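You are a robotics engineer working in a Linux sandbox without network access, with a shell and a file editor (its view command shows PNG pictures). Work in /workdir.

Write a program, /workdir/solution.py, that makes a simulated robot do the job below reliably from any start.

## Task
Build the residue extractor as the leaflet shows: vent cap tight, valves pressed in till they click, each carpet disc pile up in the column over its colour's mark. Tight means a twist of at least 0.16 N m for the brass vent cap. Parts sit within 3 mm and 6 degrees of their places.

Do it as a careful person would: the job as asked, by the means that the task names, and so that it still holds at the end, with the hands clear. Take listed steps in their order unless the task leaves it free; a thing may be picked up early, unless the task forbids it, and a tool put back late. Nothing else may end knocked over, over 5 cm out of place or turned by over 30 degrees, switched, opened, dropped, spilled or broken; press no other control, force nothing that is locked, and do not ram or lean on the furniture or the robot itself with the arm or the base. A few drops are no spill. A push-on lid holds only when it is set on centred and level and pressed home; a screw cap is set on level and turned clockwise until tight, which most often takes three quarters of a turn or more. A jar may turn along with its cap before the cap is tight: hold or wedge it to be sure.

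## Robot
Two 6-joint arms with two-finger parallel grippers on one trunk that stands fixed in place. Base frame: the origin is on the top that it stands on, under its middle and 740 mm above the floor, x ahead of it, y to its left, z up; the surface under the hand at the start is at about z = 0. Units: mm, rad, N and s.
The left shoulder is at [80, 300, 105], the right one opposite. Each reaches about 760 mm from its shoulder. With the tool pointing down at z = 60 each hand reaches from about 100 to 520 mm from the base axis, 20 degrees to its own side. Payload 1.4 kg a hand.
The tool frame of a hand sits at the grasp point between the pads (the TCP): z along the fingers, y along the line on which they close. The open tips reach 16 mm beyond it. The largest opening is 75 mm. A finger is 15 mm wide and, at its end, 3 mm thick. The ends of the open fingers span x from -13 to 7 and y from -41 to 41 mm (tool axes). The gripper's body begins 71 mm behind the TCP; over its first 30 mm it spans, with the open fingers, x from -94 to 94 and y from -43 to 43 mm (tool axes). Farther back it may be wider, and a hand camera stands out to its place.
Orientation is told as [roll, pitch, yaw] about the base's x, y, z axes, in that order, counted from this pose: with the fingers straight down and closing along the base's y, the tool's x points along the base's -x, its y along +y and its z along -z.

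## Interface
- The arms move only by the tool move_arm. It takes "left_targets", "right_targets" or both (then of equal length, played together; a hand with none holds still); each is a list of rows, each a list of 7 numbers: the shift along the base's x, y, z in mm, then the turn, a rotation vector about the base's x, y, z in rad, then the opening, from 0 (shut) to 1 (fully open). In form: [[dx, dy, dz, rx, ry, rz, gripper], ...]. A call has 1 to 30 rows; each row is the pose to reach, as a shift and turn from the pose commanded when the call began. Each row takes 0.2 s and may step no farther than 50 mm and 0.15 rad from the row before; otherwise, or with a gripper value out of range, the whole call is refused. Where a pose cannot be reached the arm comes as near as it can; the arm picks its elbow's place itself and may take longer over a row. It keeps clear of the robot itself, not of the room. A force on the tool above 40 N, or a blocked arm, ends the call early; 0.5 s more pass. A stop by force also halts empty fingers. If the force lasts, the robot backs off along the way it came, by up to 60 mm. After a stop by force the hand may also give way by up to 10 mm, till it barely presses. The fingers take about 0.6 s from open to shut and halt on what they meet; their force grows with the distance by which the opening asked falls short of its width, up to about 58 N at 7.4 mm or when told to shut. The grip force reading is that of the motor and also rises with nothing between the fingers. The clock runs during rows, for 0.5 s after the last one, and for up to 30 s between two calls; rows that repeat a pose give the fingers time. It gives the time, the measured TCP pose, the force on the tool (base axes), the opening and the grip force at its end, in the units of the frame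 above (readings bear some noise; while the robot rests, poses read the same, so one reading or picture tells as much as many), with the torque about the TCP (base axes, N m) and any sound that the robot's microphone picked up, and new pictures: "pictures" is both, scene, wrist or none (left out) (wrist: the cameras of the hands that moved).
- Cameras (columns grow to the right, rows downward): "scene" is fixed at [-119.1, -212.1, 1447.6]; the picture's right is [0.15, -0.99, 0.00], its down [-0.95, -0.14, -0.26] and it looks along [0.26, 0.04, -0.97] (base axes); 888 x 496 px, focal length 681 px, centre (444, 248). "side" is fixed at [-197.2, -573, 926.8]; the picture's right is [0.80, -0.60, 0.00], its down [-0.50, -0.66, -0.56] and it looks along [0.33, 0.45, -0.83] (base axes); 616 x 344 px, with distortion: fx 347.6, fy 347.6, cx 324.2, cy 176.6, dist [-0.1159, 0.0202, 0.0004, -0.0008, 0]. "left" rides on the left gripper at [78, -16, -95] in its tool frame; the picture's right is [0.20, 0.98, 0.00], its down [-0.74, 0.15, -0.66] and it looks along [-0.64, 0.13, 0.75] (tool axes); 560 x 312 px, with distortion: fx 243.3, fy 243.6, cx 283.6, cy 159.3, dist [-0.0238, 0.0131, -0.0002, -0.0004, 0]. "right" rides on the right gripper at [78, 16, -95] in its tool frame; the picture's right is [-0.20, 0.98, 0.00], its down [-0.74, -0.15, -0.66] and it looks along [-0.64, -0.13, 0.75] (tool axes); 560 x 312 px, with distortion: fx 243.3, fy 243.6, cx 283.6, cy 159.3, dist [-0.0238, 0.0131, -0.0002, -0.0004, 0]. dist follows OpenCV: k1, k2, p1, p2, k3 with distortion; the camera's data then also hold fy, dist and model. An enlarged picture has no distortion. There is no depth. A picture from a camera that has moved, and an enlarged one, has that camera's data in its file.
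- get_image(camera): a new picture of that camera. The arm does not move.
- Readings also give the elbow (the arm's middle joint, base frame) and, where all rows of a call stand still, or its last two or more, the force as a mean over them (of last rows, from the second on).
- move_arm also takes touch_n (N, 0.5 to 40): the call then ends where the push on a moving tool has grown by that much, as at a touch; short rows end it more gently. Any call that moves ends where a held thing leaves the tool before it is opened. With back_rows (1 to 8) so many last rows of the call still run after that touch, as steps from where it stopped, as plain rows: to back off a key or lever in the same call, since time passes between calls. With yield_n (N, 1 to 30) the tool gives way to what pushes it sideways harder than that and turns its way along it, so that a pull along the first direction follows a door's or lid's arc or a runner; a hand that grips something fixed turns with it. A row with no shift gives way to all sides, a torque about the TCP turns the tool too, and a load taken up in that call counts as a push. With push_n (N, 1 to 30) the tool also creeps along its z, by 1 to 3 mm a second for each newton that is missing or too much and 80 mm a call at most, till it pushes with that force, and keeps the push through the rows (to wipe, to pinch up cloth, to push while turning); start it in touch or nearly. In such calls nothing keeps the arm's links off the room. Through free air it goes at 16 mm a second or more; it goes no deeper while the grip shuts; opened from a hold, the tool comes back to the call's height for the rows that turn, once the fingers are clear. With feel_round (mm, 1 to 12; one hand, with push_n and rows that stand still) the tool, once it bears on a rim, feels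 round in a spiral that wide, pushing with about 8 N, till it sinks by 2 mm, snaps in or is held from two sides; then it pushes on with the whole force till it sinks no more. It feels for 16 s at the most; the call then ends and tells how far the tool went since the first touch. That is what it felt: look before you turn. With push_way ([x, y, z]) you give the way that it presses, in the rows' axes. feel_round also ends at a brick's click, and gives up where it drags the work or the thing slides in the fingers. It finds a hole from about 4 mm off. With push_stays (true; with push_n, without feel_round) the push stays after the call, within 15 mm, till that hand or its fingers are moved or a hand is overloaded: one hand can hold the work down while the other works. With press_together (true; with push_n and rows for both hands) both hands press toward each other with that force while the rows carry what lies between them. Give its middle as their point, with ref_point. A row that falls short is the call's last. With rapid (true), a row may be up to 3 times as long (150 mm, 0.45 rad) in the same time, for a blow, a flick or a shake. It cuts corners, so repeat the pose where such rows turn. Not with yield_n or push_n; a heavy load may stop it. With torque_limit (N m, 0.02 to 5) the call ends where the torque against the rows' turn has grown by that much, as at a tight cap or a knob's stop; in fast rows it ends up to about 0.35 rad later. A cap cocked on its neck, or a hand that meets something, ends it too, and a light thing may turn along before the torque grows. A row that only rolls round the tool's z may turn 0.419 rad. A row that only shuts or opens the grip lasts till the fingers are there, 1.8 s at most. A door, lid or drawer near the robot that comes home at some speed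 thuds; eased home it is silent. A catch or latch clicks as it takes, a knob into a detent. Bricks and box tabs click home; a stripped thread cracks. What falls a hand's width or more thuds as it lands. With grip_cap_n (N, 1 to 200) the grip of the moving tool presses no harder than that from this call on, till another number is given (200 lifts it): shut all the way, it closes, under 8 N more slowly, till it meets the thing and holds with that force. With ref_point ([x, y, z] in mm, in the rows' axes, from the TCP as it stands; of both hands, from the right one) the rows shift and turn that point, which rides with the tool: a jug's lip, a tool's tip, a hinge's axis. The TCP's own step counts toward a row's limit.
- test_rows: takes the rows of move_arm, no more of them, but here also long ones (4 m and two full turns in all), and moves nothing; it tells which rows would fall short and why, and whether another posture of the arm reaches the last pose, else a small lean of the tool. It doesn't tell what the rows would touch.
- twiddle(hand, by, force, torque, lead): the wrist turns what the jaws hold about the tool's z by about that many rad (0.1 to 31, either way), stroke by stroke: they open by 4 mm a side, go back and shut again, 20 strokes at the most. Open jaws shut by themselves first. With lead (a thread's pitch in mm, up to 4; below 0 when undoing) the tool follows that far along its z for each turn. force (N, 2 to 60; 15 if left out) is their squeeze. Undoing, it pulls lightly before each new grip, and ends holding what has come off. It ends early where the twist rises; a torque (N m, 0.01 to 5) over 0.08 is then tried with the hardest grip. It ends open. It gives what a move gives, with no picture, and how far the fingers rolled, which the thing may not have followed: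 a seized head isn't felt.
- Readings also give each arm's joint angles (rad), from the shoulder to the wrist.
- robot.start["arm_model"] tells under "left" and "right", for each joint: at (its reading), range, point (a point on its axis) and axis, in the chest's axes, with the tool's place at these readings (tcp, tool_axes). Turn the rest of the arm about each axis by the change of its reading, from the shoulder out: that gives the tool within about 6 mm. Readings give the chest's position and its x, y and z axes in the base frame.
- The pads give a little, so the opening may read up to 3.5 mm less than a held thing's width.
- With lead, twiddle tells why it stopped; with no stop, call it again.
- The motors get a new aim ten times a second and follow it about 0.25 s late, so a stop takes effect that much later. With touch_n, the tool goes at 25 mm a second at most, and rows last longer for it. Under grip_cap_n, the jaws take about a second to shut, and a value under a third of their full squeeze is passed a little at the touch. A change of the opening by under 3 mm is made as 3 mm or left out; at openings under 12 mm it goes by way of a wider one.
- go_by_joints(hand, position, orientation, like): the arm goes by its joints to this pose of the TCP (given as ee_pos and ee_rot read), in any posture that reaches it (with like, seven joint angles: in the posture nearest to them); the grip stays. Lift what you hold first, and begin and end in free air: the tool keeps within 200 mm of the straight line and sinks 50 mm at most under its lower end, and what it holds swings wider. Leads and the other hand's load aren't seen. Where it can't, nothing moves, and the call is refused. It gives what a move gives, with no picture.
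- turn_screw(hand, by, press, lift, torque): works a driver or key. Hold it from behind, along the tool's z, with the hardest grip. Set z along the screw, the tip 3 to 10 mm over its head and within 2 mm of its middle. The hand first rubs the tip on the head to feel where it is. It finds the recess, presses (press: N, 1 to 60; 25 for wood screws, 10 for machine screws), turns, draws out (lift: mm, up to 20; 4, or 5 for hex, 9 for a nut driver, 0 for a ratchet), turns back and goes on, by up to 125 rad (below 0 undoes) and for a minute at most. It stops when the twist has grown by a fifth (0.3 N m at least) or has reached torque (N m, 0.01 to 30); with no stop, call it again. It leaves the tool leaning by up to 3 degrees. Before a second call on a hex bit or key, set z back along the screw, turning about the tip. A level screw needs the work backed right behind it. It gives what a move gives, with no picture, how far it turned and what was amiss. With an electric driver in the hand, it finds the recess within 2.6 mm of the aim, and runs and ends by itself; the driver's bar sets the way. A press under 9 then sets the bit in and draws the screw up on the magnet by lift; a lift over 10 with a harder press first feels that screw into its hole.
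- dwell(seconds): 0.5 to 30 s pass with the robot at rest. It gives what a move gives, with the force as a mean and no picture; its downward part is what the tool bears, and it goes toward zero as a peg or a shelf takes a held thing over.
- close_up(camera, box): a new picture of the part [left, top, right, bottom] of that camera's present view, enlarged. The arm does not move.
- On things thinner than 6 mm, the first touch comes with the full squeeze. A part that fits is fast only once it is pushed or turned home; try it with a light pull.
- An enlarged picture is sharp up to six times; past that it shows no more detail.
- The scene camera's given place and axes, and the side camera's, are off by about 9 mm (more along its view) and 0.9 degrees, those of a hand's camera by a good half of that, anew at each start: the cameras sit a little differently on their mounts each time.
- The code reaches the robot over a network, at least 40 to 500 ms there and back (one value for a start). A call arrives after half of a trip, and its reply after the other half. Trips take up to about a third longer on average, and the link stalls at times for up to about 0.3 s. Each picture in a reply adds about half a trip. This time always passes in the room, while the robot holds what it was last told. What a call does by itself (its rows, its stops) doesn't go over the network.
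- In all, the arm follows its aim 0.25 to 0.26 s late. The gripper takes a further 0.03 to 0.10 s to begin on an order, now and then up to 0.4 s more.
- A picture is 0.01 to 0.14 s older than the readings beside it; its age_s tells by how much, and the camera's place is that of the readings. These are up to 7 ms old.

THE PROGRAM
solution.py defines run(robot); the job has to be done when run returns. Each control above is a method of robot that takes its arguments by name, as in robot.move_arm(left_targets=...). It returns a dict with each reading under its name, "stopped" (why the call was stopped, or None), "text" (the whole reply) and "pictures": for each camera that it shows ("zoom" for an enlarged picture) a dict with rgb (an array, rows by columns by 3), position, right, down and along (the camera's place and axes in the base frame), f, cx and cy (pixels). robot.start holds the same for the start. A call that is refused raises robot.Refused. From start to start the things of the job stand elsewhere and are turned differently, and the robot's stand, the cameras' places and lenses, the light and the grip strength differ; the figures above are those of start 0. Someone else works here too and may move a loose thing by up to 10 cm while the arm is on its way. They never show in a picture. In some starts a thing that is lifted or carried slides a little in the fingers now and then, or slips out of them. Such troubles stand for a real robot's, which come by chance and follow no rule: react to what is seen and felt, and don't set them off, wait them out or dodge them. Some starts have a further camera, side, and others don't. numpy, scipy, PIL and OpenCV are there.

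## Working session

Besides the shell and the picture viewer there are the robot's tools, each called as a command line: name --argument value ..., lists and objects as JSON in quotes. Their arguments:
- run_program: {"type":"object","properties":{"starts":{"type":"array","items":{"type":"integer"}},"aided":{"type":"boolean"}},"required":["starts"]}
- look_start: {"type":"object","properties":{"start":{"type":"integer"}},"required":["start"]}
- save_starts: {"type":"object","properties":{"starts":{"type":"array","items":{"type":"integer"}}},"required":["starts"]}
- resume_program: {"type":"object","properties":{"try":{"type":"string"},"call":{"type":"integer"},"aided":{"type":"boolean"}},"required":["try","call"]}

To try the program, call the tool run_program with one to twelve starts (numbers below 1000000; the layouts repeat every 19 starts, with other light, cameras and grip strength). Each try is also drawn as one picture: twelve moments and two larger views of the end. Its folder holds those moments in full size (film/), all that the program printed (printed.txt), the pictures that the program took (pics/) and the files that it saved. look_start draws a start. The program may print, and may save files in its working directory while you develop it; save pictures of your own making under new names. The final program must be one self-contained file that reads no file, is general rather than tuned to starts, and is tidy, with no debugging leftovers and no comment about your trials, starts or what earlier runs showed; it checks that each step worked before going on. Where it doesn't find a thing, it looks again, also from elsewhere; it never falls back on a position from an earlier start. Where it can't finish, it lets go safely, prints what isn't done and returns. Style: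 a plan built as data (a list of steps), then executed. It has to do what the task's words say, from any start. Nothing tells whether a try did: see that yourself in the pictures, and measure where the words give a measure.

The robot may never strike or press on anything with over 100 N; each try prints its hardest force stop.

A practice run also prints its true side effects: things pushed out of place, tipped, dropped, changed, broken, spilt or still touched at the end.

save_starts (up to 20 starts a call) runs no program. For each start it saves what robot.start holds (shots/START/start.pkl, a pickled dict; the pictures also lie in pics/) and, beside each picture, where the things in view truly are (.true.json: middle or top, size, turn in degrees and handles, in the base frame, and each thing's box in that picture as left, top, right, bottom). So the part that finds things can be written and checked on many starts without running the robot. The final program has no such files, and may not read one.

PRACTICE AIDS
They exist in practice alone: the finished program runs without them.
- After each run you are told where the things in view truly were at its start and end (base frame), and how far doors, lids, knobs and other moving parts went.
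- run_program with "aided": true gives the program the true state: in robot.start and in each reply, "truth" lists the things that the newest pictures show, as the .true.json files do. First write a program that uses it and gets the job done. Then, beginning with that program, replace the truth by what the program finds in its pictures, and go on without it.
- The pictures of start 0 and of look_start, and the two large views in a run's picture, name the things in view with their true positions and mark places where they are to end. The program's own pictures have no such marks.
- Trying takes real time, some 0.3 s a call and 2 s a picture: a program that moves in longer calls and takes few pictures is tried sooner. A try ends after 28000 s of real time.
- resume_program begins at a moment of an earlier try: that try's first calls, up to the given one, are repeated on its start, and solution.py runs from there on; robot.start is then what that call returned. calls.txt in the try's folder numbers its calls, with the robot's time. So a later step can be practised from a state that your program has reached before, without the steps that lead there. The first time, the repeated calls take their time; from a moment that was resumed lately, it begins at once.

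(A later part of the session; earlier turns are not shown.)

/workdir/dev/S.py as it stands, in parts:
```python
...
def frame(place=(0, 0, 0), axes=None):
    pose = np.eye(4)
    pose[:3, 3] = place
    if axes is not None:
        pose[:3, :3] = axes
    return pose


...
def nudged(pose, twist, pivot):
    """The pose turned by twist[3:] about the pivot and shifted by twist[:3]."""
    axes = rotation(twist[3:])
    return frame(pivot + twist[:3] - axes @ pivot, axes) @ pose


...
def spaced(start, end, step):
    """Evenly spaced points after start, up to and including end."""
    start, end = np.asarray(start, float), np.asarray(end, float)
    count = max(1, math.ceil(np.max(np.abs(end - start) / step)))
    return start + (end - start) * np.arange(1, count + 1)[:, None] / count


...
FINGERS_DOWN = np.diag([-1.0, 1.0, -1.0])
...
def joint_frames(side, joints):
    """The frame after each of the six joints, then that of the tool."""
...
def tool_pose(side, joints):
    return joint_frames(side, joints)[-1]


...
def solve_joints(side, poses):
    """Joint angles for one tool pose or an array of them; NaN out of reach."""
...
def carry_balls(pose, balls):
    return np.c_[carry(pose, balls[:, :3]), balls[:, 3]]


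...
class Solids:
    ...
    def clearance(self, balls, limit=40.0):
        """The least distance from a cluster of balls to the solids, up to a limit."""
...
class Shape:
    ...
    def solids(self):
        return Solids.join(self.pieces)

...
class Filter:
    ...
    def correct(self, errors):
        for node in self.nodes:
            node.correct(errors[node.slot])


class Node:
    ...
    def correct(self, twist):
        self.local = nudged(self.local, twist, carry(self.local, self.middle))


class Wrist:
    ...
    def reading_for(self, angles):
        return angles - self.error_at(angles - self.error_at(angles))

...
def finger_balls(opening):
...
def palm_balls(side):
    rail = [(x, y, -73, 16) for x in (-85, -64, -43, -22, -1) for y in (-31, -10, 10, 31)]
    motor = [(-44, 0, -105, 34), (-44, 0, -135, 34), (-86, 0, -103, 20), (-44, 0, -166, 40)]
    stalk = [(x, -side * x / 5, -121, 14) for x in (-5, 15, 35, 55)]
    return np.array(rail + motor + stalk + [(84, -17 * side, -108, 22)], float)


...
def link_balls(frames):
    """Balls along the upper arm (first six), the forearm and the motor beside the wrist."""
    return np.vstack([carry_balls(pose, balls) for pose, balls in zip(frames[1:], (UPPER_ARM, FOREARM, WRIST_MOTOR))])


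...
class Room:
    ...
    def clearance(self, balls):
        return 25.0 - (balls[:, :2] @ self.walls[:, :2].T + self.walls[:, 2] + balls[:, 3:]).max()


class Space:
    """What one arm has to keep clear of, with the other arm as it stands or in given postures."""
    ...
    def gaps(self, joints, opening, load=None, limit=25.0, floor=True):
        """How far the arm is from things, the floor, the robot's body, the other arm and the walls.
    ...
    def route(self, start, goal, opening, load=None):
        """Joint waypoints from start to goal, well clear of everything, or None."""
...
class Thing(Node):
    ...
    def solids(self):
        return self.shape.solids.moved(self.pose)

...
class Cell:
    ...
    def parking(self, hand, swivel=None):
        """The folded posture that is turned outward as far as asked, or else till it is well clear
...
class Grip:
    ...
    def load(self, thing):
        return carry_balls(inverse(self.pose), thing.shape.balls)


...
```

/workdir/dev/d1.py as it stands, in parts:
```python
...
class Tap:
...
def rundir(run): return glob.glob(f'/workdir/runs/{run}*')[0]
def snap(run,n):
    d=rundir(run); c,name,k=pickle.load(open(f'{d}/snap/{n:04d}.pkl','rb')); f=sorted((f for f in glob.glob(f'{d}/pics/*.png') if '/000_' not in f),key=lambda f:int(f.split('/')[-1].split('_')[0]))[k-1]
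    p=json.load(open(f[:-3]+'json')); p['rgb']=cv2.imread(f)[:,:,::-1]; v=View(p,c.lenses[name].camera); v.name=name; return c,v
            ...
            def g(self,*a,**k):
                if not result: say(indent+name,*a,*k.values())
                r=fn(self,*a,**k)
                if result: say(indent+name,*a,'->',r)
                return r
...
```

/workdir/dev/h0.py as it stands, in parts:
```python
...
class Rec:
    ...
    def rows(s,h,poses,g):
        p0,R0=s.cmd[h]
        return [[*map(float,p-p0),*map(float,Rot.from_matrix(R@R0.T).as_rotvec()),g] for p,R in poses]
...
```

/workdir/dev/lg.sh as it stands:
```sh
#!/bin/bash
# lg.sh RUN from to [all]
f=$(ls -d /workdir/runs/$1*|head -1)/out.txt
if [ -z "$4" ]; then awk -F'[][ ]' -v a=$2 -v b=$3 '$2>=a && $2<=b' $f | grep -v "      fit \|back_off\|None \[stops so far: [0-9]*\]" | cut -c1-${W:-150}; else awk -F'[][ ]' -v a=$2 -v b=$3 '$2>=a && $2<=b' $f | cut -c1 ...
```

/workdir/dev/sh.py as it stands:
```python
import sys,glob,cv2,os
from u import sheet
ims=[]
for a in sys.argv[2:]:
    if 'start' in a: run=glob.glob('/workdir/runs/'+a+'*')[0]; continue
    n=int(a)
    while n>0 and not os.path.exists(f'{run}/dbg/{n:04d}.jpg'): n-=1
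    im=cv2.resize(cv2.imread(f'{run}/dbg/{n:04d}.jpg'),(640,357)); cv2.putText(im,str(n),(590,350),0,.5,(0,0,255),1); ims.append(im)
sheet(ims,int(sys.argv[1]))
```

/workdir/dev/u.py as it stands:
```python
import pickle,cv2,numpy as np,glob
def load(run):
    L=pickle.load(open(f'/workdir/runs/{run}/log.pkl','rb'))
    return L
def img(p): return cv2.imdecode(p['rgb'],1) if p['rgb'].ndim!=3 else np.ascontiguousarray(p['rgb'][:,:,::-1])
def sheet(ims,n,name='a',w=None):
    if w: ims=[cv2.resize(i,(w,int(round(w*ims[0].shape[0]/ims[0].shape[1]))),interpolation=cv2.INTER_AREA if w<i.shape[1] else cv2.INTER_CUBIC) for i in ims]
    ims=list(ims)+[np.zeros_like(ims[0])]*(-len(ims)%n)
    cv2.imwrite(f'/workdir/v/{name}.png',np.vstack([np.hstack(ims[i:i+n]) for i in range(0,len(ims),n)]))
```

View /workdir/runs/033_start319/film.png

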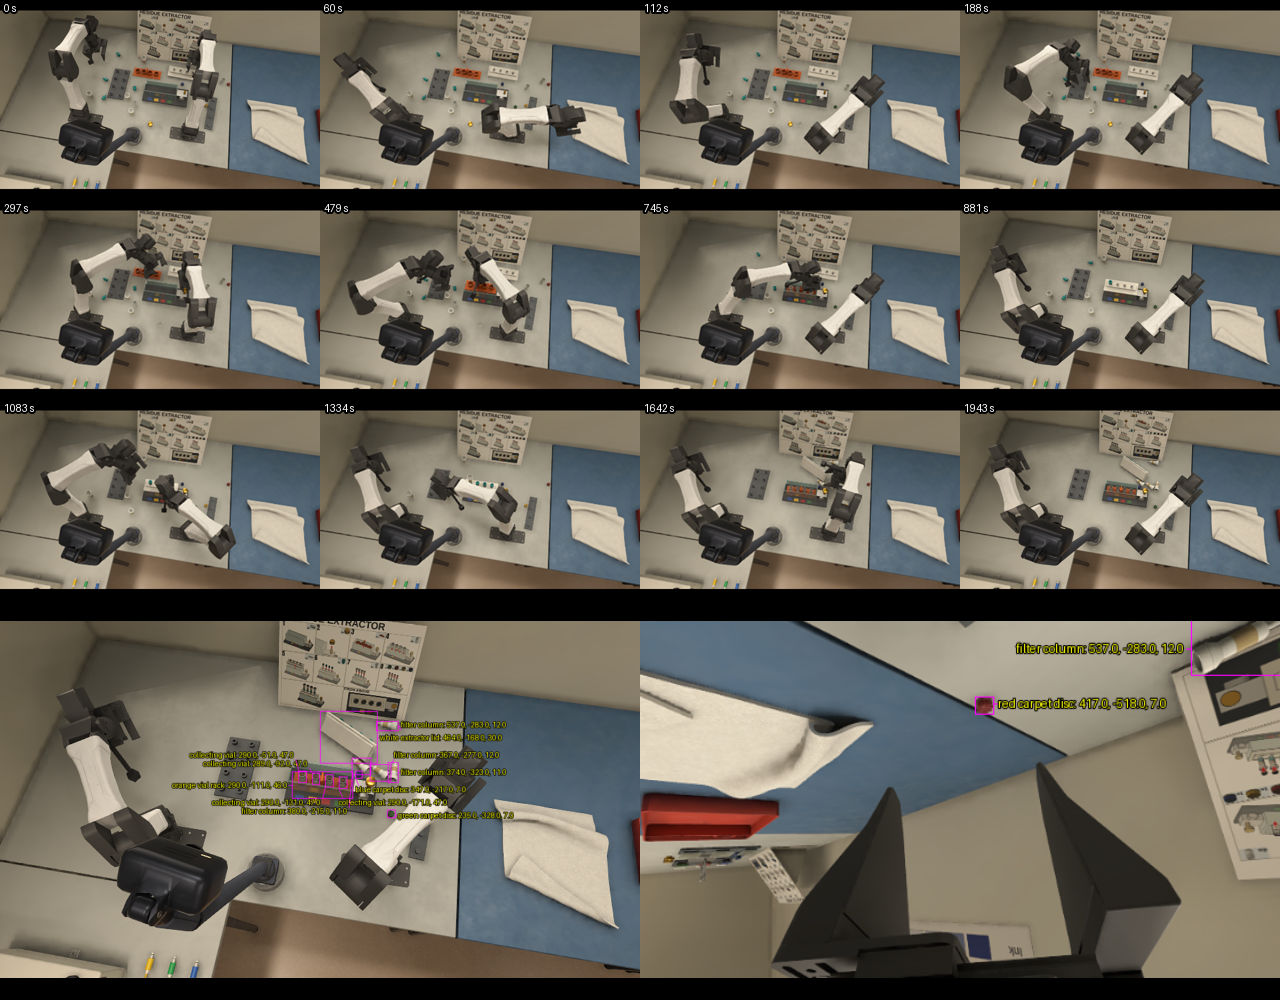

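```bash
cd /workdir/dev; W=160 ./lg.sh 033_start319 1380 1416 all | cut -c1-160 | tail -40; python - <<'E'
from d1 import *
L=pickle.load(open(rundir('033_start319')+'/log.pkl','rb'))
for n in range(1398,1416):
    m,k,r=L[n-1]
    if 'left_ee_pos' in r: print(n,m,[x[:5]+str(len(v)) for x,v in k.items() if 'targets' in x],r['time_s'],r['left_ee_pos'],r['left_force'],r['right_ee_pos'],r['right_force'],[l for l in r['text'].split('\n') if 'heard' in l])
E
```

```text
[1392 1529s]     placing column aside 0.66 lean 1.79 depth -3.71 seen [valve column lid]
[1396 1534s]     steer [-0.5  0.5 -0.7] [ 0.7  0.9 -0. ] -> [-0.2  0.3  0.5] in 4
[1398 1534s]       fit right lid m 0.60/0.65 n 97 sur 1 2.1px [ 0.5 -0.7 -0.4 -0.2 -0.  -0.1]
[1398 1534s]       fit right valve m 0.60/0.62 n 134 sur 1 2.9px [-0.2 -0.4 -0.2  0.   0.2 -0.1]
[1398 1534s]       fit right column m 0.49/0.52 n 158 sur 1 2.8px [-0.1  0.1 -0.   0.1  0.2 -0. ]
[1398 1534s]       fit left lid m 0.67/0.79 n 91 sur 2 3.3px [ 0.1 -0.   0.  -0.  -0.2  0. ]
[1398 1534s]       fit left valve m 0.61/0.61 n 147 sur 1 3.0px [-0.  -0.   0.4  0.1 -0.   0. ]
[1398 1534s]       fit left column m 0.61/0.64 n 230 sur 4 3.1px [ 0.6 -0.5 -0.2 -0.4 -0.2  0.1]
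[1398 1534s]     placing column aside 0.87 lean 0.99 depth -3.02 seen [valve column lid]
[1400 1538s]     dip 36.43 got 31.01 in 2
[1402 1538s]       fit right lid m 0.61/0.69 n 114 sur 1 2.0px [-0.1 -0.4 -0.  -0.1  0.1 -0.1]
[1402 1538s]       fit right valve m 0.58/0.58 n 122 sur 0 2.8px [-0.1 -0.1  0.1  0.   0.  -0. ]
[1402 1538s]       fit right column m 0.50/0.54 n 138 sur 3 2.7px [ 0.5  1.5 -0.3  0.7 -0.   0. ]
[1402 1538s]       fit left lid m 0.65/0.54 n 123 sur 0 3.1px [ 0.1 -0.1  0.2 -0.1 -0.   0. ]
[1402 1538s]       fit left valve m 0.62/0.65 n 150 sur 2 2.9px [ 0.2  0.3 -0.3 -0.1 -0.4  0. ]
[1402 1538s]       fit left column m 0.61/0.63 n 209 sur 5 3.0px [-0.1 -1.6  0.4 -1.1 -0.1 -0. ]
[1402 1538s]     placing column aside 0.33 lean 1.19 depth 3.41 seen [valve column lid]
[1402 1538s]   enter right [right left] <Seat> -> True
[1407 1544s]       fit right column m 0.66/0.67 n 334 sur 1 4.0px [-0.8  0.1 -1.   1.7 -0.3  0. ]
[1407 1544s]       fit left lid m 0.67/0.69 n 98 sur 1 3.1px [-0.2 -0.2  0.4 -0.1 -0.   0. ]
[1407 1544s]       fit left valve m 0.65/0.56 n 124 sur 0 2.9px [-0.1  0.2  0.  -0.1 -0.  -0. ]
[1407 1544s]       fit left column m 0.61/0.64 n 300 sur 9 2.9px [ 0.8 -1.3  0.8 -1.5 -0.8  0. ]
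[1407 1544s]     placing column aside 0.25 lean 0.87 depth 13.54 seen [valve column lid]
[1407 1544s]   verify <Seat> column@[293,-172,163] [right left] -> True
[1407 1544s] ===== put the blue disc into its column cpu 145.97
[1407 1544s]   PICK right disc@[372,-234,6] final lean 32 h 10 cost 0.32 2.10
[1411 1557s]   recheck right disc@[372,-234,6]
[1412 1557s]       fit right base m 0.56/0.66 n 120 sur 5 1.3px [-1.4  1.4 -0.1  0.   0.4  0.1]
[1412 1557s]       NOFIT right leaflet m 0.23/0.42 n 202 sur 2 0.8px [-0.7  1.   1.2 -0.1 -0.2  0.1]
[1412 1557s]   confirm right disc@[372,-234,6] 0.48
[1413 1557s]       NOFIT right disc m 0.07/0.25 n 306 sur 1 6.8px [-0.1  0.8  0.5 -0.  -0.1  0.1]
[1413 1557s]   forget disc@[372,-234,6]
[1413 1557s]   examine right [ 372.03 -233.95    6.01]
[1414 1557s]     sightings disc0.43@[350,-218]
[1414 1557s]   TROUBLE the disc is no longer where it was
[1414 1557s] ===== put the blue disc into its column cpu 147.79
[1414 1557s]   recover 0
[1415 1559s]   back_off left
[1416 1560s]   doubt [ 368.9  -246.23   47.6 ] 40
[1416 1560s]   back_off right
1399 move_arm ['right8'] 1536.5 [174.4, -49.8, 243.9] [0.7, 0.4, -0.9] [292.6, -179.2, 200.1] [-1.1, -0.4, -1.0] []
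1400 move_arm ['right6'] 1538.5 [174.4, -49.8, 244.0] [0.2, 1.4, -1.4] [293.2, -178.9, 198.7] [0.5, 0.8, -0.8] []
1403 move_arm ['right5'] 1540.8 [174.4, -49.9, 244.1] [0.1, 1.1, -2.4] [291.8, -180.0, 189.0] [0.2, -1.0, -0.8] []
1404 move_arm ['right2'] 1541.8 [174.4, -49.9, 244.1] [-0.1, 1.2, -1.8] [291.8, -180.0, 189.0] [-1.5, 0.4, -1.3] []
1405 move_arm ['right10'] 1544.5 [174.4, -49.9, 244.2] [0.5, 1.1, -0.5] [293.9, -180.0, 247.6] [2.0, -0.6, 1.2] []
1408 go_by_joints [] 1547.0 [174.4, -50.0, 244.3] [-0.9, 0.4, -0.5] [293.8, -180.1, 247.5] [1.5, -1.1, 0.5] []
1409 move_arm ['left_22'] 1552.1 [251.1, 432.2, 161.2] [-1.6, -0.4, -1.1] [293.7, -180.1, 247.5] [-0.2, -1.3, 0.1] []
1410 go_by_joints [] 1553.2 [251.1, 432.3, 161.3] [-1.0, -0.8, -0.6] [293.9, -180.2, 247.5] [-0.4, 1.0, -0.2] []
1411 move_arm ['right17'] 1557.3 [251.2, 432.3, 161.4] [-1.5, 0.0, -1.2] [370.7, -245.7, 46.9] [-3.5, -0.2, -1.9] []
1415 go_by_joints [] 1559.0 [251.3, 432.3, 161.4] [-1.8, -0.8, -0.9] [369.2, -245.4, 47.1] [-3.8, -0.7, -2.3] []
```

```bash
cd /workdir/dev; python - <<'E'
from d1 import *
L=pickle.load(open(rundir('033_start319')+'/log.pkl','rb'))
J=pickle.load(open(rundir('033_start319')+'/cp/1407.pkl','rb')); c=J.cell; h=c.hands[1]
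k=L[1410][1]; rows=np.array(k['right_targets']); print(L[1409][1]); print(rows.round(2)); print(L[1410][2]['text'][:900])
c2,v=snap('033_start319',1412); g=c2.hands[1].joints
c.hands[0].wrist.joints=c.hands[0].wrist.reading_for(c.parking(c.hands[0])); c.hands[0].wrist.correct(np.zeros(30))
sp=Space(c,h); way=sp.route(h.joints,g,max(h.opening,35.5)); print(h.joints,way,h.opening)
p=[h.joints]
for q in way: p+=list(spaced(p[-1],q,0.11))
for q in p: print(q,tool_pose(-1,q)[:3,3].round(),sp.gaps(q,39,limit=60).round())
E
python sh.py 2 033_start319 1406 1407 1412 1413
```

```text
{'hand': 'right', 'position': [293.9047757197635, -180.38799068750728, 248.88800457961344], 'orientation': [-0.07415064554804474, -0.9507650594054796, 1.3827439574958944], 'like': [0.0715818789550815, -0.3274372107381809, 0.0, 1.7619928260288669, 1.2569634397533864, 0.6991299332066199, -1.0605713038952473]}
[[ -11.01   -0.85   15.91    0.01   -0.07    0.      0.47]
 [ -18.94   -1.18   25.01    0.01   -0.11   -0.01    0.47]
 [ -22.66    0.74   27.99    0.01   -0.12    0.      0.47]
 [   3.13   -8.63    1.42   -0.05   -0.11   -0.02    0.47]
 [  25.49  -19.14  -26.93   -0.11   -0.09   -0.03    0.47]
 [  40.34  -26.4   -49.98   -0.16   -0.07   -0.03    0.47]
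 [  53.07  -34.03  -73.71   -0.22   -0.06   -0.04    0.47]
 [  63.67  -41.99  -97.91   -0.27   -0.04   -0.04    0.47]
 [  72.1   -50.25 -122.42   -0.32   -0.02   -0.04    0.47]
 [  80.73  -63.09 -159.34   -0.4     0.01   -0.03    0.47]
 [  82.54  -67.48 -171.61   -0.42    0.02   -0.03    0.47]
 [  80.37  -67.57 -189.24   -0.43    0.07   -0.01    0.47]
 [  78.06  -67.66 -202.36   -0.43    0.12   -0.      0.47]
 [  77.16  -67.7  -206.71   -0.43    0.13   -0.      0.47]
 [  77.16  -67.7  -206.71   -0.43    0.13   -0.      0.47]
 [  77.16  -67.7  -206.71   -0.43    0.13   -0.      0.47]
 [  77.52  -61.25 -196.97   -0.41    0.13    0.      0.47]]
time_s: 1557.3
left_ee_pos: [251.2, 432.3, 161.4]
left_ee_rot: [0.056, -0.616, 0.486]
left_force: [-1.5, 0.0, -1.2]
left_moment: [-0.05, 0.05, 0.02]
left_opening: 75.0
left_finger_force: 0.0
left_joint angles: [-0.593, -0.55, 0.0, 2.15, 0.922, 1.564, -0.089]
left_elbow: [-38.1, 234.3, 330.1]
right_ee_pos: [370.7, -245.7, 46.9]
right_ee_rot: [-0.037, -0.517, 1.356]
right_force: [-3.5, -0.2, -1.9]
right_moment: [-0.05, -0.12, 0.05]
right_opening: 35.6
right_finger_force: 0.1
right_joint angles: [0.044, 0.089, 0.0, 2.053, 0.817, 1.084, -1.258]
right_elbow: [104.0, -298.2, 368.0]
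right joints allow a turn about the tool's z of: [3.491, -0.698]
chest position: [-0.1, 0.0, 105.0]
chest axes: [[1.0, 0.0, 0.0], [0.0, 1.0, 0.0], [0.0, 0.0, 1.0]]
stops so far: 1
[ 0.05 -0.34  1.78  1.24 -0.91 -1.05] [array([ 0.05, -0.55,  1.55,  1.3 ,  0.  ,  0.  ]), array([ 0.02, -0.55,  1.55,  1.3 ,  0.  ,  0.  ]), array([ 0.02,  0.08,  2.07,  0.8 , -0.52, -1.24])] 38.6
[ 0.05 -0.34  1.78  1.24 -0.91 -1.05] [ 294. -180.  251.] [40. 60. 60. 60. 60.]
[ 0.05 -0.36  1.75  1.25 -0.82 -0.94] [ 292. -191.  254.] [43. 60. 60. 60. 60.]
[ 0.05 -0.38  1.73  1.25 -0.73 -0.84] [ 291. -202.  258.] [46. 60. 60. 60. 60.]
[ 0.05 -0.4   1.71  1.26 -0.64 -0.73] [ 289. -213.  263.] [51. 60. 60. 60. 60.]
[ 0.05 -0.42  1.69  1.26 -0.54 -0.63] [ 287. -224.  269.] [57. 60. 60. 60. 60.]
[ 0.05 -0.44  1.66  1.27 -0.45 -0.52] [ 284. -235.  276.] [60. 60. 60. 60. 60.]
[ 0.05 -0.46  1.64  1.28 -0.36 -0.42] [ 281. -246.  283.] [60. 60. 60. 60. 60.]
[ 0.05 -0.49  1.62  1.28 -0.27 -0.31] [ 278. -257.  292.] [60. 60. 60. 60. 60.]
[ 0.05 -0.51  1.6   1.29 -0.18 -0.21] [ 274. -268.  300.] [60. 60. 60. 60. 60.]
[ 0.05 -0.53  1.57  1.29 -0.09 -0.1 ] [ 270. -278.  310.] [60. 60. 60. 60. 60.]
[ 0.05 -0.55  1.55  1.3   0.    0.  ] [ 265. -289.  320.] [60. 60. 60. 60. 60.]
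[ 0.02 -0.55  1.55  1.3   0.    0.  ] [ 266. -295.  320.] [60. 60. 60. 60. 60.]
[ 0.02 -0.5   1.59  1.26 -0.04 -0.1 ] [ 284. -292.  302.] [60. 60. 60. 60. 60.]
[ 0.02 -0.44  1.64  1.22 -0.09 -0.21] [ 301. -289.  282.] [60. 60. 60. 60. 60.]
[ 0.02 -0.39  1.68  1.18 -0.13 -0.31] [ 316. -286.  261.] [60. 60. 60. 60. 60.]
[ 0.02 -0.34  1.72  1.13 -0.17 -0.41] [ 329. -282.  239.] [41. 60. 60. 60. 60.]
[ 0.02 -0.29  1.77  1.09 -0.22 -0.52] [ 341. -279.  217.] [38. 60. 60. 60. 60.]
[ 0.02 -0.23  1.81  1.05 -0.26 -0.62] [ 351. -275.  193.] [34. 60. 60. 60. 60.]
[ 0.02 -0.18  1.85  1.01 -0.31 -0.72] [ 359. -271.  169.] [28. 60. 60. 60. 60.]
[ 0.02 -0.13  1.89  0.97 -0.35 -0.83] [ 366. -266.  144.] [25. 60. 60. 60. 60.]
[ 0.02 -0.07  1.94  0.93 -0.39 -0.93] [ 370. -262.  120.] [21. 60. 60. 60. 60.]
[ 0.02 -0.02  1.98  0.89 -0.44 -1.03] [ 372. -257.   95.] [15. 60. 60. 60. 60.]
[ 0.02  0.03  2.02  0.84 -0.48 -1.13] [ 371. -251.   70.] [10. 54. 60. 60. 60.]
[ 0.02  0.08  2.07  0.8  -0.52 -1.24] [ 369. -246.   47.] [12. 30. 60. 60. 60.]
```

View /workdir/v/a.png

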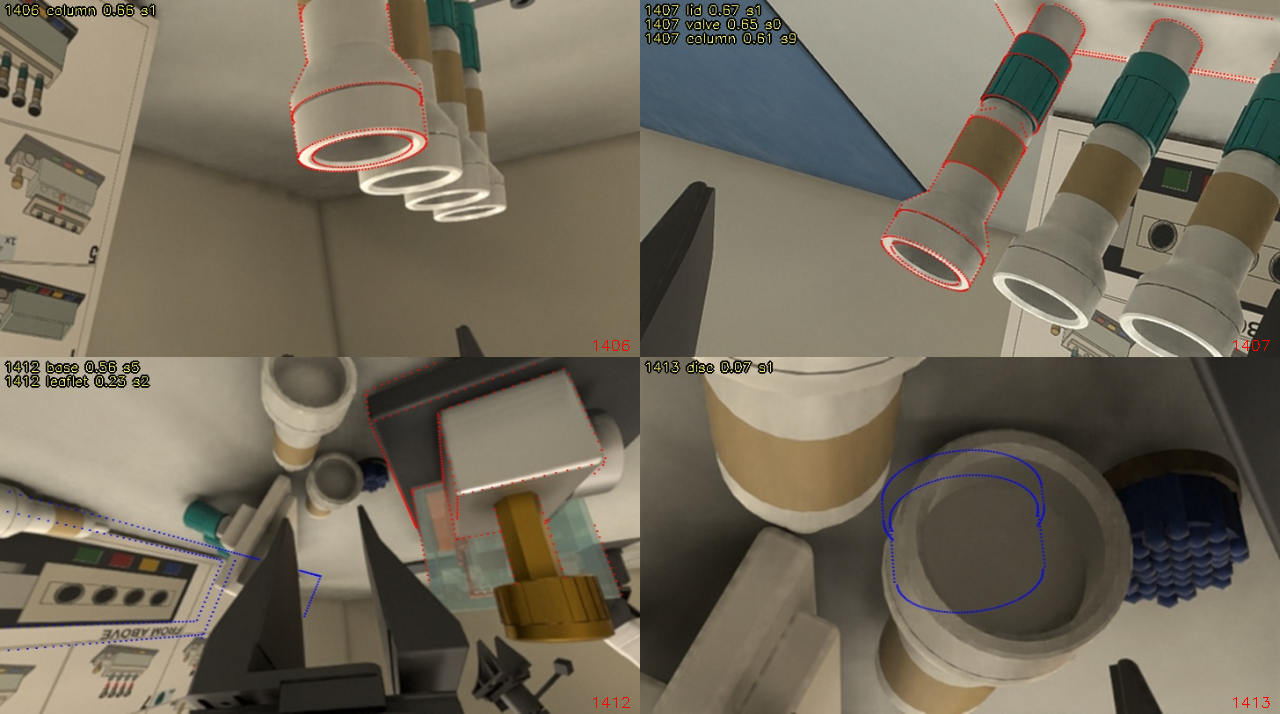

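```bash
cd /workdir/dev; cat > t146.py <<'E'
from d1 import *
L=pickle.load(open(rundir('033_start319')+'/log.pkl','rb'))
J=pickle.load(open(rundir('033_start319')+'/cp/1407.pkl','rb')); c=J.cell; h=c.hands[1]
k=L[1410][1]; rows=np.array(k['right_targets']); g=L[1409][1]
T0=frame(g['position'],Rotation.from_euler('xyz',g['orientation']).as_matrix()@FINGERS_DOWN)
off=h.joints-h.wrist.joints
qs=[solve_joints(-1,T0)+off]+[solve_joints(-1,nudged(T0,r[:6],T0[:3,3]))+off for r in rows]
sp=Space(c,h)
def parts(q):
    fr=joint_frames(-1,q); f=carry_balls(fr[-1],finger_balls(39)); p=carry_balls(fr[-1],palm_balls(-1)); l=link_balls(fr)
    return [round(sp.solids.clearance(x,80)) for x in (f,p[:20],p[20:24],p[24:],l[6:12],l[12:])]
for a,b in zip(qs,qs[1:]):
    for u in (0,.5):
        q=a+(b-a)*u; print(q,tool_pose(-1,q)[:3,3].round(),parts(q))
E
python t146.py; grep -n "def spaced" -A8 S.py; grep -n "def clearance" -A22 S.py | head -40
```

```text
[ 0.05 -0.34  1.77  1.24 -0.91 -1.04] [ 294. -180.  253.] [42, 80, 80, 80, 80, 80]
[ 0.05 -0.38  1.77  1.24 -0.91 -1.04] [ 289. -181.  261.] [49, 80, 80, 80, 80, 80]
[ 0.05 -0.41  1.77  1.24 -0.91 -1.04] [ 283. -181.  268.] [56, 80, 80, 80, 80, 80]
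[ 0.05 -0.43  1.77  1.24 -0.91 -1.04] [ 279. -181.  273.] [61, 80, 80, 80, 80, 80]
[ 0.05 -0.46  1.77  1.24 -0.91 -1.03] [ 275. -181.  277.] [65, 80, 80, 80, 80, 80]
[ 0.06 -0.46  1.77  1.24 -0.91 -1.03] [ 273. -180.  279.] [66, 80, 80, 80, 80, 80]
[ 0.06 -0.47  1.77  1.24 -0.91 -1.03] [ 271. -179.  280.] [68, 80, 80, 80, 80, 80]
[ 0.06 -0.44  1.79  1.21 -0.88 -1.05] [ 284. -184.  267.] [54, 80, 80, 80, 80, 80]
[ 0.05 -0.4   1.82  1.18 -0.85 -1.07] [ 297. -189.  254.] [40, 79, 80, 80, 80, 80]
[ 0.04 -0.37  1.84  1.15 -0.82 -1.08] [ 309. -194.  240.] [26, 66, 80, 80, 80, 80]
[ 0.04 -0.34  1.86  1.11 -0.79 -1.1 ] [ 319. -199.  225.] [11, 54, 80, 80, 80, 80]
[ 0.04 -0.31  1.88  1.09 -0.77 -1.11] [ 327. -203.  214.] [8, 46, 80, 80, 80, 80]
[ 0.03 -0.28  1.89  1.06 -0.75 -1.13] [ 334. -207.  202.] [8, 46, 72, 80, 80, 80]
[ 0.03 -0.26  1.91  1.04 -0.72 -1.14] [ 341. -211.  190.] [10, 35, 62, 79, 80, 80]
[ 0.03 -0.23  1.92  1.01 -0.7  -1.15] [ 347. -215.  178.] [12, 25, 51, 71, 80, 80]
[ 0.03 -0.2   1.94  0.99 -0.68 -1.16] [ 353. -218.  166.] [11, 26, 40, 62, 80, 80]
[ 0.03 -0.18  1.96  0.96 -0.65 -1.17] [ 358. -223.  154.] [11, 17, 41, 61, 80, 80]
[ 0.03 -0.15  1.97  0.93 -0.63 -1.18] [ 363. -227.  142.] [10, 19, 30, 65, 80, 80]
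[ 0.03 -0.13  1.99  0.91 -0.61 -1.2 ] [ 367. -231.  129.] [10, 15, 18, 69, 80, 80]
[ 0.02 -0.09  2.01  0.87 -0.57 -1.21] [ 372. -237.  111.] [13, 13, 22, 71, 80, 80]
[ 0.02 -0.05  2.04  0.83 -0.54 -1.23] [ 375. -244.   92.] [12, 14, 19, 64, 80, 80]
[ 0.02 -0.03  2.05  0.82 -0.52 -1.24] [ 376. -246.   86.] [12, 12, 13, 65, 80, 80]
[ 0.02 -0.02  2.05  0.8  -0.51 -1.24] [ 377. -248.   80.] [17, 11, 10, 60, 80, 80]
[ 0.02  0.01  2.05  0.8  -0.51 -1.24] [ 376. -248.   71.] [20, 9, 17, 59, 80, 80]
[ 0.02  0.04  2.05  0.8  -0.51 -1.24] [ 375. -248.   62.] [19, 10, 16, 56, 80, 80]
[ 0.02  0.06  2.05  0.8  -0.51 -1.24] [ 374. -248.   56.] [17, 15, 17, 54, 80, 80]
[ 0.02  0.08  2.05  0.8  -0.51 -1.24] [ 373. -248.   49.] [16, 15, 21, 55, 80, 80]
[ 0.02  0.09  2.05  0.8  -0.51 -1.24] [ 373. -248.   47.] [16, 15, 22, 56, 80, 80]
[ 0.02  0.1   2.05  0.8  -0.51 -1.24] [ 372. -248.   45.] [14, 15, 20, 55, 80, 80]
[ 0.02  0.1   2.05  0.8  -0.51 -1.24] [ 372. -248.   45.] [14, 15, 20, 55, 80, 80]
[ 0.02  0.1   2.05  0.8  -0.51 -1.24] [ 372. -248.   45.] [14, 15, 20, 55, 80, 80]
[ 0.02  0.1   2.05  0.8  -0.51 -1.24] [ 372. -248.   45.] [14, 15, 20, 55, 80, 80]
[ 0.02  0.1   2.05  0.8  -0.51 -1.24] [ 372. -248.   45.] [14, 15, 20, 55, 80, 80]
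[ 0.03  0.09  2.04  0.82 -0.52 -1.23] [ 372. -245.   50.] [16, 15, 20, 55, 80, 80]
101:def spaced(start, end, step):
102-    """Evenly spaced points after start, up to and including end."""
103-    start, end = np.asarray(start, float), np.asarray(end, float)
104-    count = max(1, math.ceil(np.max(np.abs(end - start) / step)))
105-    return start + (end - start) * np.arange(1, count + 1)[:, None] / count
106-
107-
108-# -------------------------------------------------------------- kinematics
109-
242:    def clearance(self, balls, limit=40.0):
243-        """The least distance from a cluster of balls to the solids, up to a limit."""
244-        low = (balls[:, :3] - balls[:, 3:]).min(0)
245-        high = (balls[:, :3] + balls[:, 3:]).max(0)
246-        centres = self.balls[:, :3]
247-        near = norm(centres - np.clip(centres, low, high), axis=1) < self.balls[:, 3] + limit
248-        if not near.any():
249-            return limit
250-        return min(limit, float((self.pick(near).heights(balls[:, :3]).max(0) - balls[:, 3]).min()))
251-
252-    def hide(self, points, eye):
253-        """Which of the points the opaque solids hide from the eye."""
254-        if not len(points):
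255-            return np.zeros(0, bool)
256-        middle = points.mean(0)
257-        reach, sight = norm(points - middle, axis=1).max(), eye - middle
258-        along = np.clip((self.balls[:, :3] - middle) @ sight / (sight @ sight), 0, 1)
259-        apart = norm(self.balls[:, :3] - middle - along[:, None] * sight, axis=1)
260-        near = self.pick(self.opaque & (apart < self.balls[:, 3] + reach * (1 - along)))
261-        if not len(near.balls):
262-            return np.zeros(len(points), bool)
263-        start = near.heights(points)
264-        fall = start - near.heights(eye[None]) + np.float32(1e-7)
--
1477:    def clearance(self, balls):
1478-        return 25.0 - (balls[:, :2] @ self.walls[:, :2].T + self.walls[:, 2] + balls[:, 3:]).max()
1479-
1480-
1481-class Space:
1482-    """What one arm has to keep clear of, with the other arm as it stands or in given postures."""
1483-
1484-    def __init__(self, cell, hand, without=(), ceiling=0.0, postures=()):
1485-        self.hand, self.side, self.ground, self.room = hand, hand.side, ceiling, cell.room
1486-        self.solids = Solids.join([STAND] + [thing.solids for thing in cell.things
1487-                                             if thing not in without and thing is not hand.load])
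1488-        other = cell.other(hand)
1489-        self.other = np.vstack([arm_balls(other.side, joints, other.opening) for joints in postures or [other.joints]])
1490-
1491-    def gaps(self, joints, opening, load=None, limit=25.0, floor=True):
1492-        """How far the arm is from things, the floor, the robot's body, the other arm and the walls.
```

```bash
cd /workdir/dev; grep -n "===== put the red disc" ../runs/033_start311/out.txt | cut -c1-80; awk '/===== put the red disc/{f=1} /===== put the green disc/{f=0} f' ../runs/033_start311/out.txt | grep -v " fit \|NOFIT\|face \|group" | cut -c1-150 | head -90
```

```text
1257:[1584 1704s] ===== put the red disc into its column cpu 135.55
1413:[1704 1816s] ===== put the red disc into its column cpu 147.83
1450:[1729 1860s] ===== put the red disc into its column cpu 154.95
[1584 1704s] ===== put the red disc into its column cpu 135.55
[1609 1704s]   PICK right disc@[223,-364,6] final lean 32 h 10 cost 1.20 2.58
[1614 1729s]   recheck right disc@[223,-364,6]
[1615 1729s]   confirm right disc@[223,-364,6] 0.48
[1619 1733s]     steer [ 1.1 -0.6  0.9] [-0.7 -0.1  0.3] -> [ 0.3 -0.5  0.3] in 1
[1620 1735s]     pinch 20.20 of 19.50 F 6.10
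[1621 1736s]   insert right <Seat> <Stance>
[1627 1747s]   watchers [right left] [-0.46  0.78  0.41]
[1629 1747s]     placing disc aside 1.34 lean 4.28 depth -13.33 seen [disc column]
[1633 1753s]     steer [ -0.9   0.8 -10.3] [4.5 0.2 0. ] -> [-0.2  0.   0.8] in 3
[1635 1753s]     placing disc aside 0.61 lean 0.55 depth -4.03 seen [disc column]
[1639 1758s]     steer [-1.4 -0.2 -1. ] [ 0.7 -0.8  0. ] -> [-0.1  0.2  0.1] in 4
[1641 1758s]     placing disc aside 1.72 lean 1.19 depth -2.65 seen [disc column]
[1643 1761s]     steer [-0.1  1.   0.3] [1.1 0.3 0. ] -> [ 0.4 -0.3 -0.2] in 2
[1645 1761s]     placing disc aside 1.51 lean 0.20 depth -3.73 seen [disc column]
[1647 1764s]     steer [ 0.7 -0.7 -0.7] [ 0.4 -0.3  0. ] -> [ 0.1  0.  -0.1] in 2
[1649 1764s]     placing disc aside 0.96 lean 0.63 depth -3.29 seen [disc column]
[1650 1766s]     dip 22.16 got 16.14 in 1
[1652 1766s]     placing disc aside 1.76 lean 4.75 depth -2.57 seen [disc column]
[1652 1766s]   enter right [right left] <Seat> -> False
[1656 1769s]     placing disc aside 0.69 lean 1.29 depth -6.32 seen [disc column]
[1660 1775s]   watchers [right left] [-0.91  0.    0.41]
[1662 1775s]     placing disc aside 0.64 lean 0.19 depth -5.08 seen [valve disc column]
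[1664 1779s]     steer [-1.2 -0.1 -2.1] [ 0.4 -0.6  0. ] -> [-0.3 -0.   0.4] in 2
[1666 1779s]     placing disc aside 0.20 lean 0.43 depth -3.99 seen [valve disc column]
[1669 1783s]     steer [-0.8 -0.3 -1. ] [ 0.6 -0.2 -0. ] -> [ 0.2  0.2 -0.6] in 3
[1671 1783s]     placing disc aside 1.96 lean 0.51 depth -3.86 seen [valve disc column]
[1674 1787s]     steer [ 1.   0.3 -0.9] [ 0.7 -0.7  0. ] -> [-0.1  0.2  1. ] in 3
[1676 1787s]     placing disc aside 0.86 lean 1.02 depth -2.12 seen [valve disc column]
[1677 1788s]     steer [-0.7  0.4  0.9] [ 1.2 -0.8  0. ] -> [ 0.1 -0.2 -0.1] in 1
[1679 1788s]     placing disc aside 1.22 lean 0.80 depth -1.55 seen [valve disc column]
[1681 1791s]     steer [ 0.3 -0.9  1.5] [-0.4 -0.9 -0. ] -> [ 0.2  0.3 -0.7] in 2
[1683 1791s]     placing disc aside 1.57 lean 1.13 depth -0.34 seen [disc column]
[1685 1794s]     steer [0.4 0.5 2.7] [1.  0.4 0. ] -> [ 0.2 -0.1 -0.6] in 2
[1687 1794s]     placing disc aside 0.93 lean 1.69 depth -4.03 seen [valve disc column]
[1688 1796s]     dip 27.66 got 26.39 in 1
[1690 1796s]     placing disc aside 1.58 lean 0.42 depth 3.57 seen [valve disc column]
[1690 1796s]   enter right [right left] <Seat> -> True
[1694 1800s]     placing disc aside 0.18 lean 0.26 depth 5.85 seen [valve disc column]
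[1694 1800s]   visit [288.48 -26.82 194.16] [[ 17.57   0.68 141.7 ] [-233.76   -0.93   97.53] [ 19.06   1.57 166.37]]
[1698 1811s]   inspect right
[1700 1811s]     placing disc aside 0.14 lean 0.19 depth 4.82 seen [disc column valve]
[1700 1811s]   visit [287.5  -26.75 194.01] [[-233.76   -0.93   97.53] [ 19.06   1.57 166.37] [-116.68  -43.61  232.86]]
[1702 1816s]   inspect right
[1704 1816s]     placing disc aside 0.05 lean 2.17 depth 5.95 seen [disc column valve]
[1704 1816s]   verify <Seat> disc@[289,-26,198] [right left] -> False
[1704 1816s]   TROUBLE the disc does not sit right
[1704 1816s] ===== put the red disc into its column cpu 147.83
[1704 1816s]   recover 0
[1705 1817s]   back_off left
[1706 1818s]   back_off right
[1708 1824s]   visit [288.55 -26.15 197.56] [[ 19.06   1.57 166.37] [-116.68  -43.61  232.86] [ -25.35 -119.56  230.37]]
[1710 1829s]   inspect right
[1712 1829s]     placing disc aside 0.12 lean 1.94 depth 6.26 seen [disc column valve]
[1712 1829s]   visit [288.28 -26.22 197.34] [[-116.68  -43.61  232.86] [ -25.35 -119.56  230.37] [-153.75 -132.    155.06]]
[1714 1834s]   inspect right
[1716 1834s]     placing disc aside 0.08 lean 1.82 depth 6.37 seen [column valve]
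[1716 1834s]   verify <Seat> disc@[288,-26,198] -> False
[1716 1834s]   PICK left disc@[288,-26,198] final lean 32 h 10 cost 1.07 2.10
[1728 1858s]     steer [-0.5  0.6  5. ] [-0.8 -0.5 -0. ] -> [-0.5 -0.2  0.5] in 3
[1729 1860s]     pinch 27.80 of 19.50 F 9.70
[1729 1860s]   TROUBLE the fingers did not close on the disc as they should
[1729 1860s] ===== put the red disc into its column cpu 154.95
[1729 1860s]   recover 0
[1731 1862s]   back_off left
[1733 1865s]   back_off right
[1735 1870s]   visit [288.26 -26.16 194.  ] [[ -25.35 -119.56  230.37] [-153.75 -132.    155.06] [-96.89  74.16  85.79]]
[1737 1876s]   inspect right
[1739 1876s]     placing disc aside 0.65 lean 2.97 depth 8.09 seen [disc column]
[1739 1876s]   verify <Seat> disc@[288,-26,196] -> True
```

```bash
cd /workdir; wc -l src/*; cat dev/lg.sh; grep "PICK\|TROUBLE\|=====" runs/033_start313/out.txt | cut -c1-170
```

```text
   326 src/p10_scout.py
   335 src/p11_carry.py
   169 src/p12_work.py
   399 src/p13_fit.py
    91 src/p14_plan.py
   184 src/p1_geometry.py
   219 src/p2_shapes.py
   128 src/p3_parts.py
   390 src/p4_vision.py
   111 src/p5_body.py
   153 src/p6_search.py
   260 src/p7_hand.py
   130 src/p8_planner.py
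   255 src/p9_cell.py
  3150 total
#!/bin/bash
# lg.sh RUN from to [all]
f=$(ls -d /workdir/runs/$1*|head -1)/out.txt
if [ -z "$4" ]; then awk -F'[][ ]' -v a=$2 -v b=$3 '$2>=a && $2<=b' $f | grep -v "      fit \|back_off\|None \[stops so far: [0-9]*\]" | cut -c1-${W:-150}; else awk -F'[][ ]' -v a=$2 -v b=$3 '$2>=a && $2<=b' $f | cut -c1-${W:-150}; fi
[154 231s] ===== set the vent cap on cpu 65.39
[154 231s]   PICK right cap@[148,140,9] final lean 8 h 10 cost 0.00 0.00
[186 278s] ===== screw the vent cap tight cpu 68.00
[249 421s] ===== put the rack into the tank cpu 70.25
[249 421s]   PICK right rack@[431,-12,32] final lean 16 h 53 cost 0.03 0.05
[300 486s] ===== put vial 1 into the rack cpu 75.70
[300 486s]   PICK right vial@[157,-92,28] final lean 16 h 45 cost 0.00 0.16
[344 553s] ===== put vial 2 into the rack cpu 79.91
[358 553s]   PICK right vial@[125,-483,28] final lean 16 h 45 cost 0.00 0.31
[402 625s] ===== put vial 3 into the rack cpu 84.02
[402 625s]   PICK right vial@[514,-371,28] final lean 16 h 45 cost 0.00 0.33
[445 690s] ===== put vial 4 into the rack cpu 87.73
[445 690s]   PICK right vial@[289,-328,28] final lean 16 h 45 cost 0.00 0.27
[480 748s] ===== put the lid on cpu 91.82
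[480 748s]   PICK right lid@[458,-228,20] final lean 8 h 22.50 cost 0.11 0.08
[516 803s] ===== set valve 1 into its port cpu 96.11
[520 813s]   PICK left valve@[163,311,9] final lean 56 h 23 cost 0.10 0.90
[562 874s] ===== set valve 2 into its port cpu 99.18
[562 874s]   PICK left valve@[364,3,9] final lean 64 h 23 cost 0.21 1.58
[605 943s] ===== set valve 3 into its port cpu 102.16
[605 943s]   PICK left valve@[463,164,9] final lean 64 h 23 cost 0.59 1.64
[661 1014s] ===== set valve 4 into its port cpu 107.11
[760 1014s]   PICK left valve@[105,8,10] to T[280.  263.    9.5]z[0. 1. 0.] lean 80 h 23 cost 1.15 0.13
[781 1068s] ===== set valve 4 into its port cpu 113.58
[781 1068s]   PICK left valve@[279,281,10] final lean 56 h 27 cost 0.12 1.07
[1061 1311s]   TROUBLE the valve would not go in
[1061 1311s] ===== set valve 4 into its port cpu 131.57
[1084 1341s]   PICK left valve@[282,278,10] final lean 56 h 27 cost 0.12 2.71
[1136 1411s] ===== put column 1 into its valve cpu 137.63
[1136 1411s]   PICK right column@[255,56,33] final lean 32 h 60.50 cost 0.00 0.00
[1173 1461s] ===== put column 2 into its valve cpu 139.34
[1173 1461s]   PICK left column@[174,-42,33] final lean 32 h 60.50 cost 0.00 0.09
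[1234 1536s] ===== put column 3 into its valve cpu 143.23
[1234 1536s]   PICK left column@[420,274,33] final lean 40 h 60.50 cost 0.00 0.05
[1281 1600s] ===== put column 4 into its valve cpu 147.15
[1281 1600s]   PICK right column@[177,13,33] final lean 32 h 60.50 cost 0.00 0.25
[1315 1656s] ===== put the blue disc into its column cpu 150.10
[1315 1656s]   PICK right disc@[392,-382,8] final lean 24 h 10 cost 0.19 1.90
[1351 1709s] ===== put the yellow disc into its column cpu 152.87
[1351 1709s]   PICK right disc@[332,-367,9] final lean 24 h 10 cost 0.51 1.83
[1412 1805s]   TROUBLE the disc does not sit right
[1412 1805s] ===== put the yellow disc into its column cpu 158.75
[1426 1832s]   PICK left disc@[291,-88,197] final lean 40 h 10 cost 1.23 2.26
[1441 1862s]   TROUBLE the fingers did not close on the disc as they should
[1441 1862s] ===== put the yellow disc into its column cpu 166.17
[1455 1884s] ===== put the red disc into its column cpu 167.09
[1517 1884s]   PICK right disc@[201,-339,6] final lean 24 h 10 cost 0.08 1.83
[1558 1951s] ===== put the green disc into its column cpu 170.36
[1558 1951s]   PICK right disc@[266,-472,6] final lean 24 h 10 cost 0.00 1.92
[1608 2016s] ===== END cpu 173.16
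```

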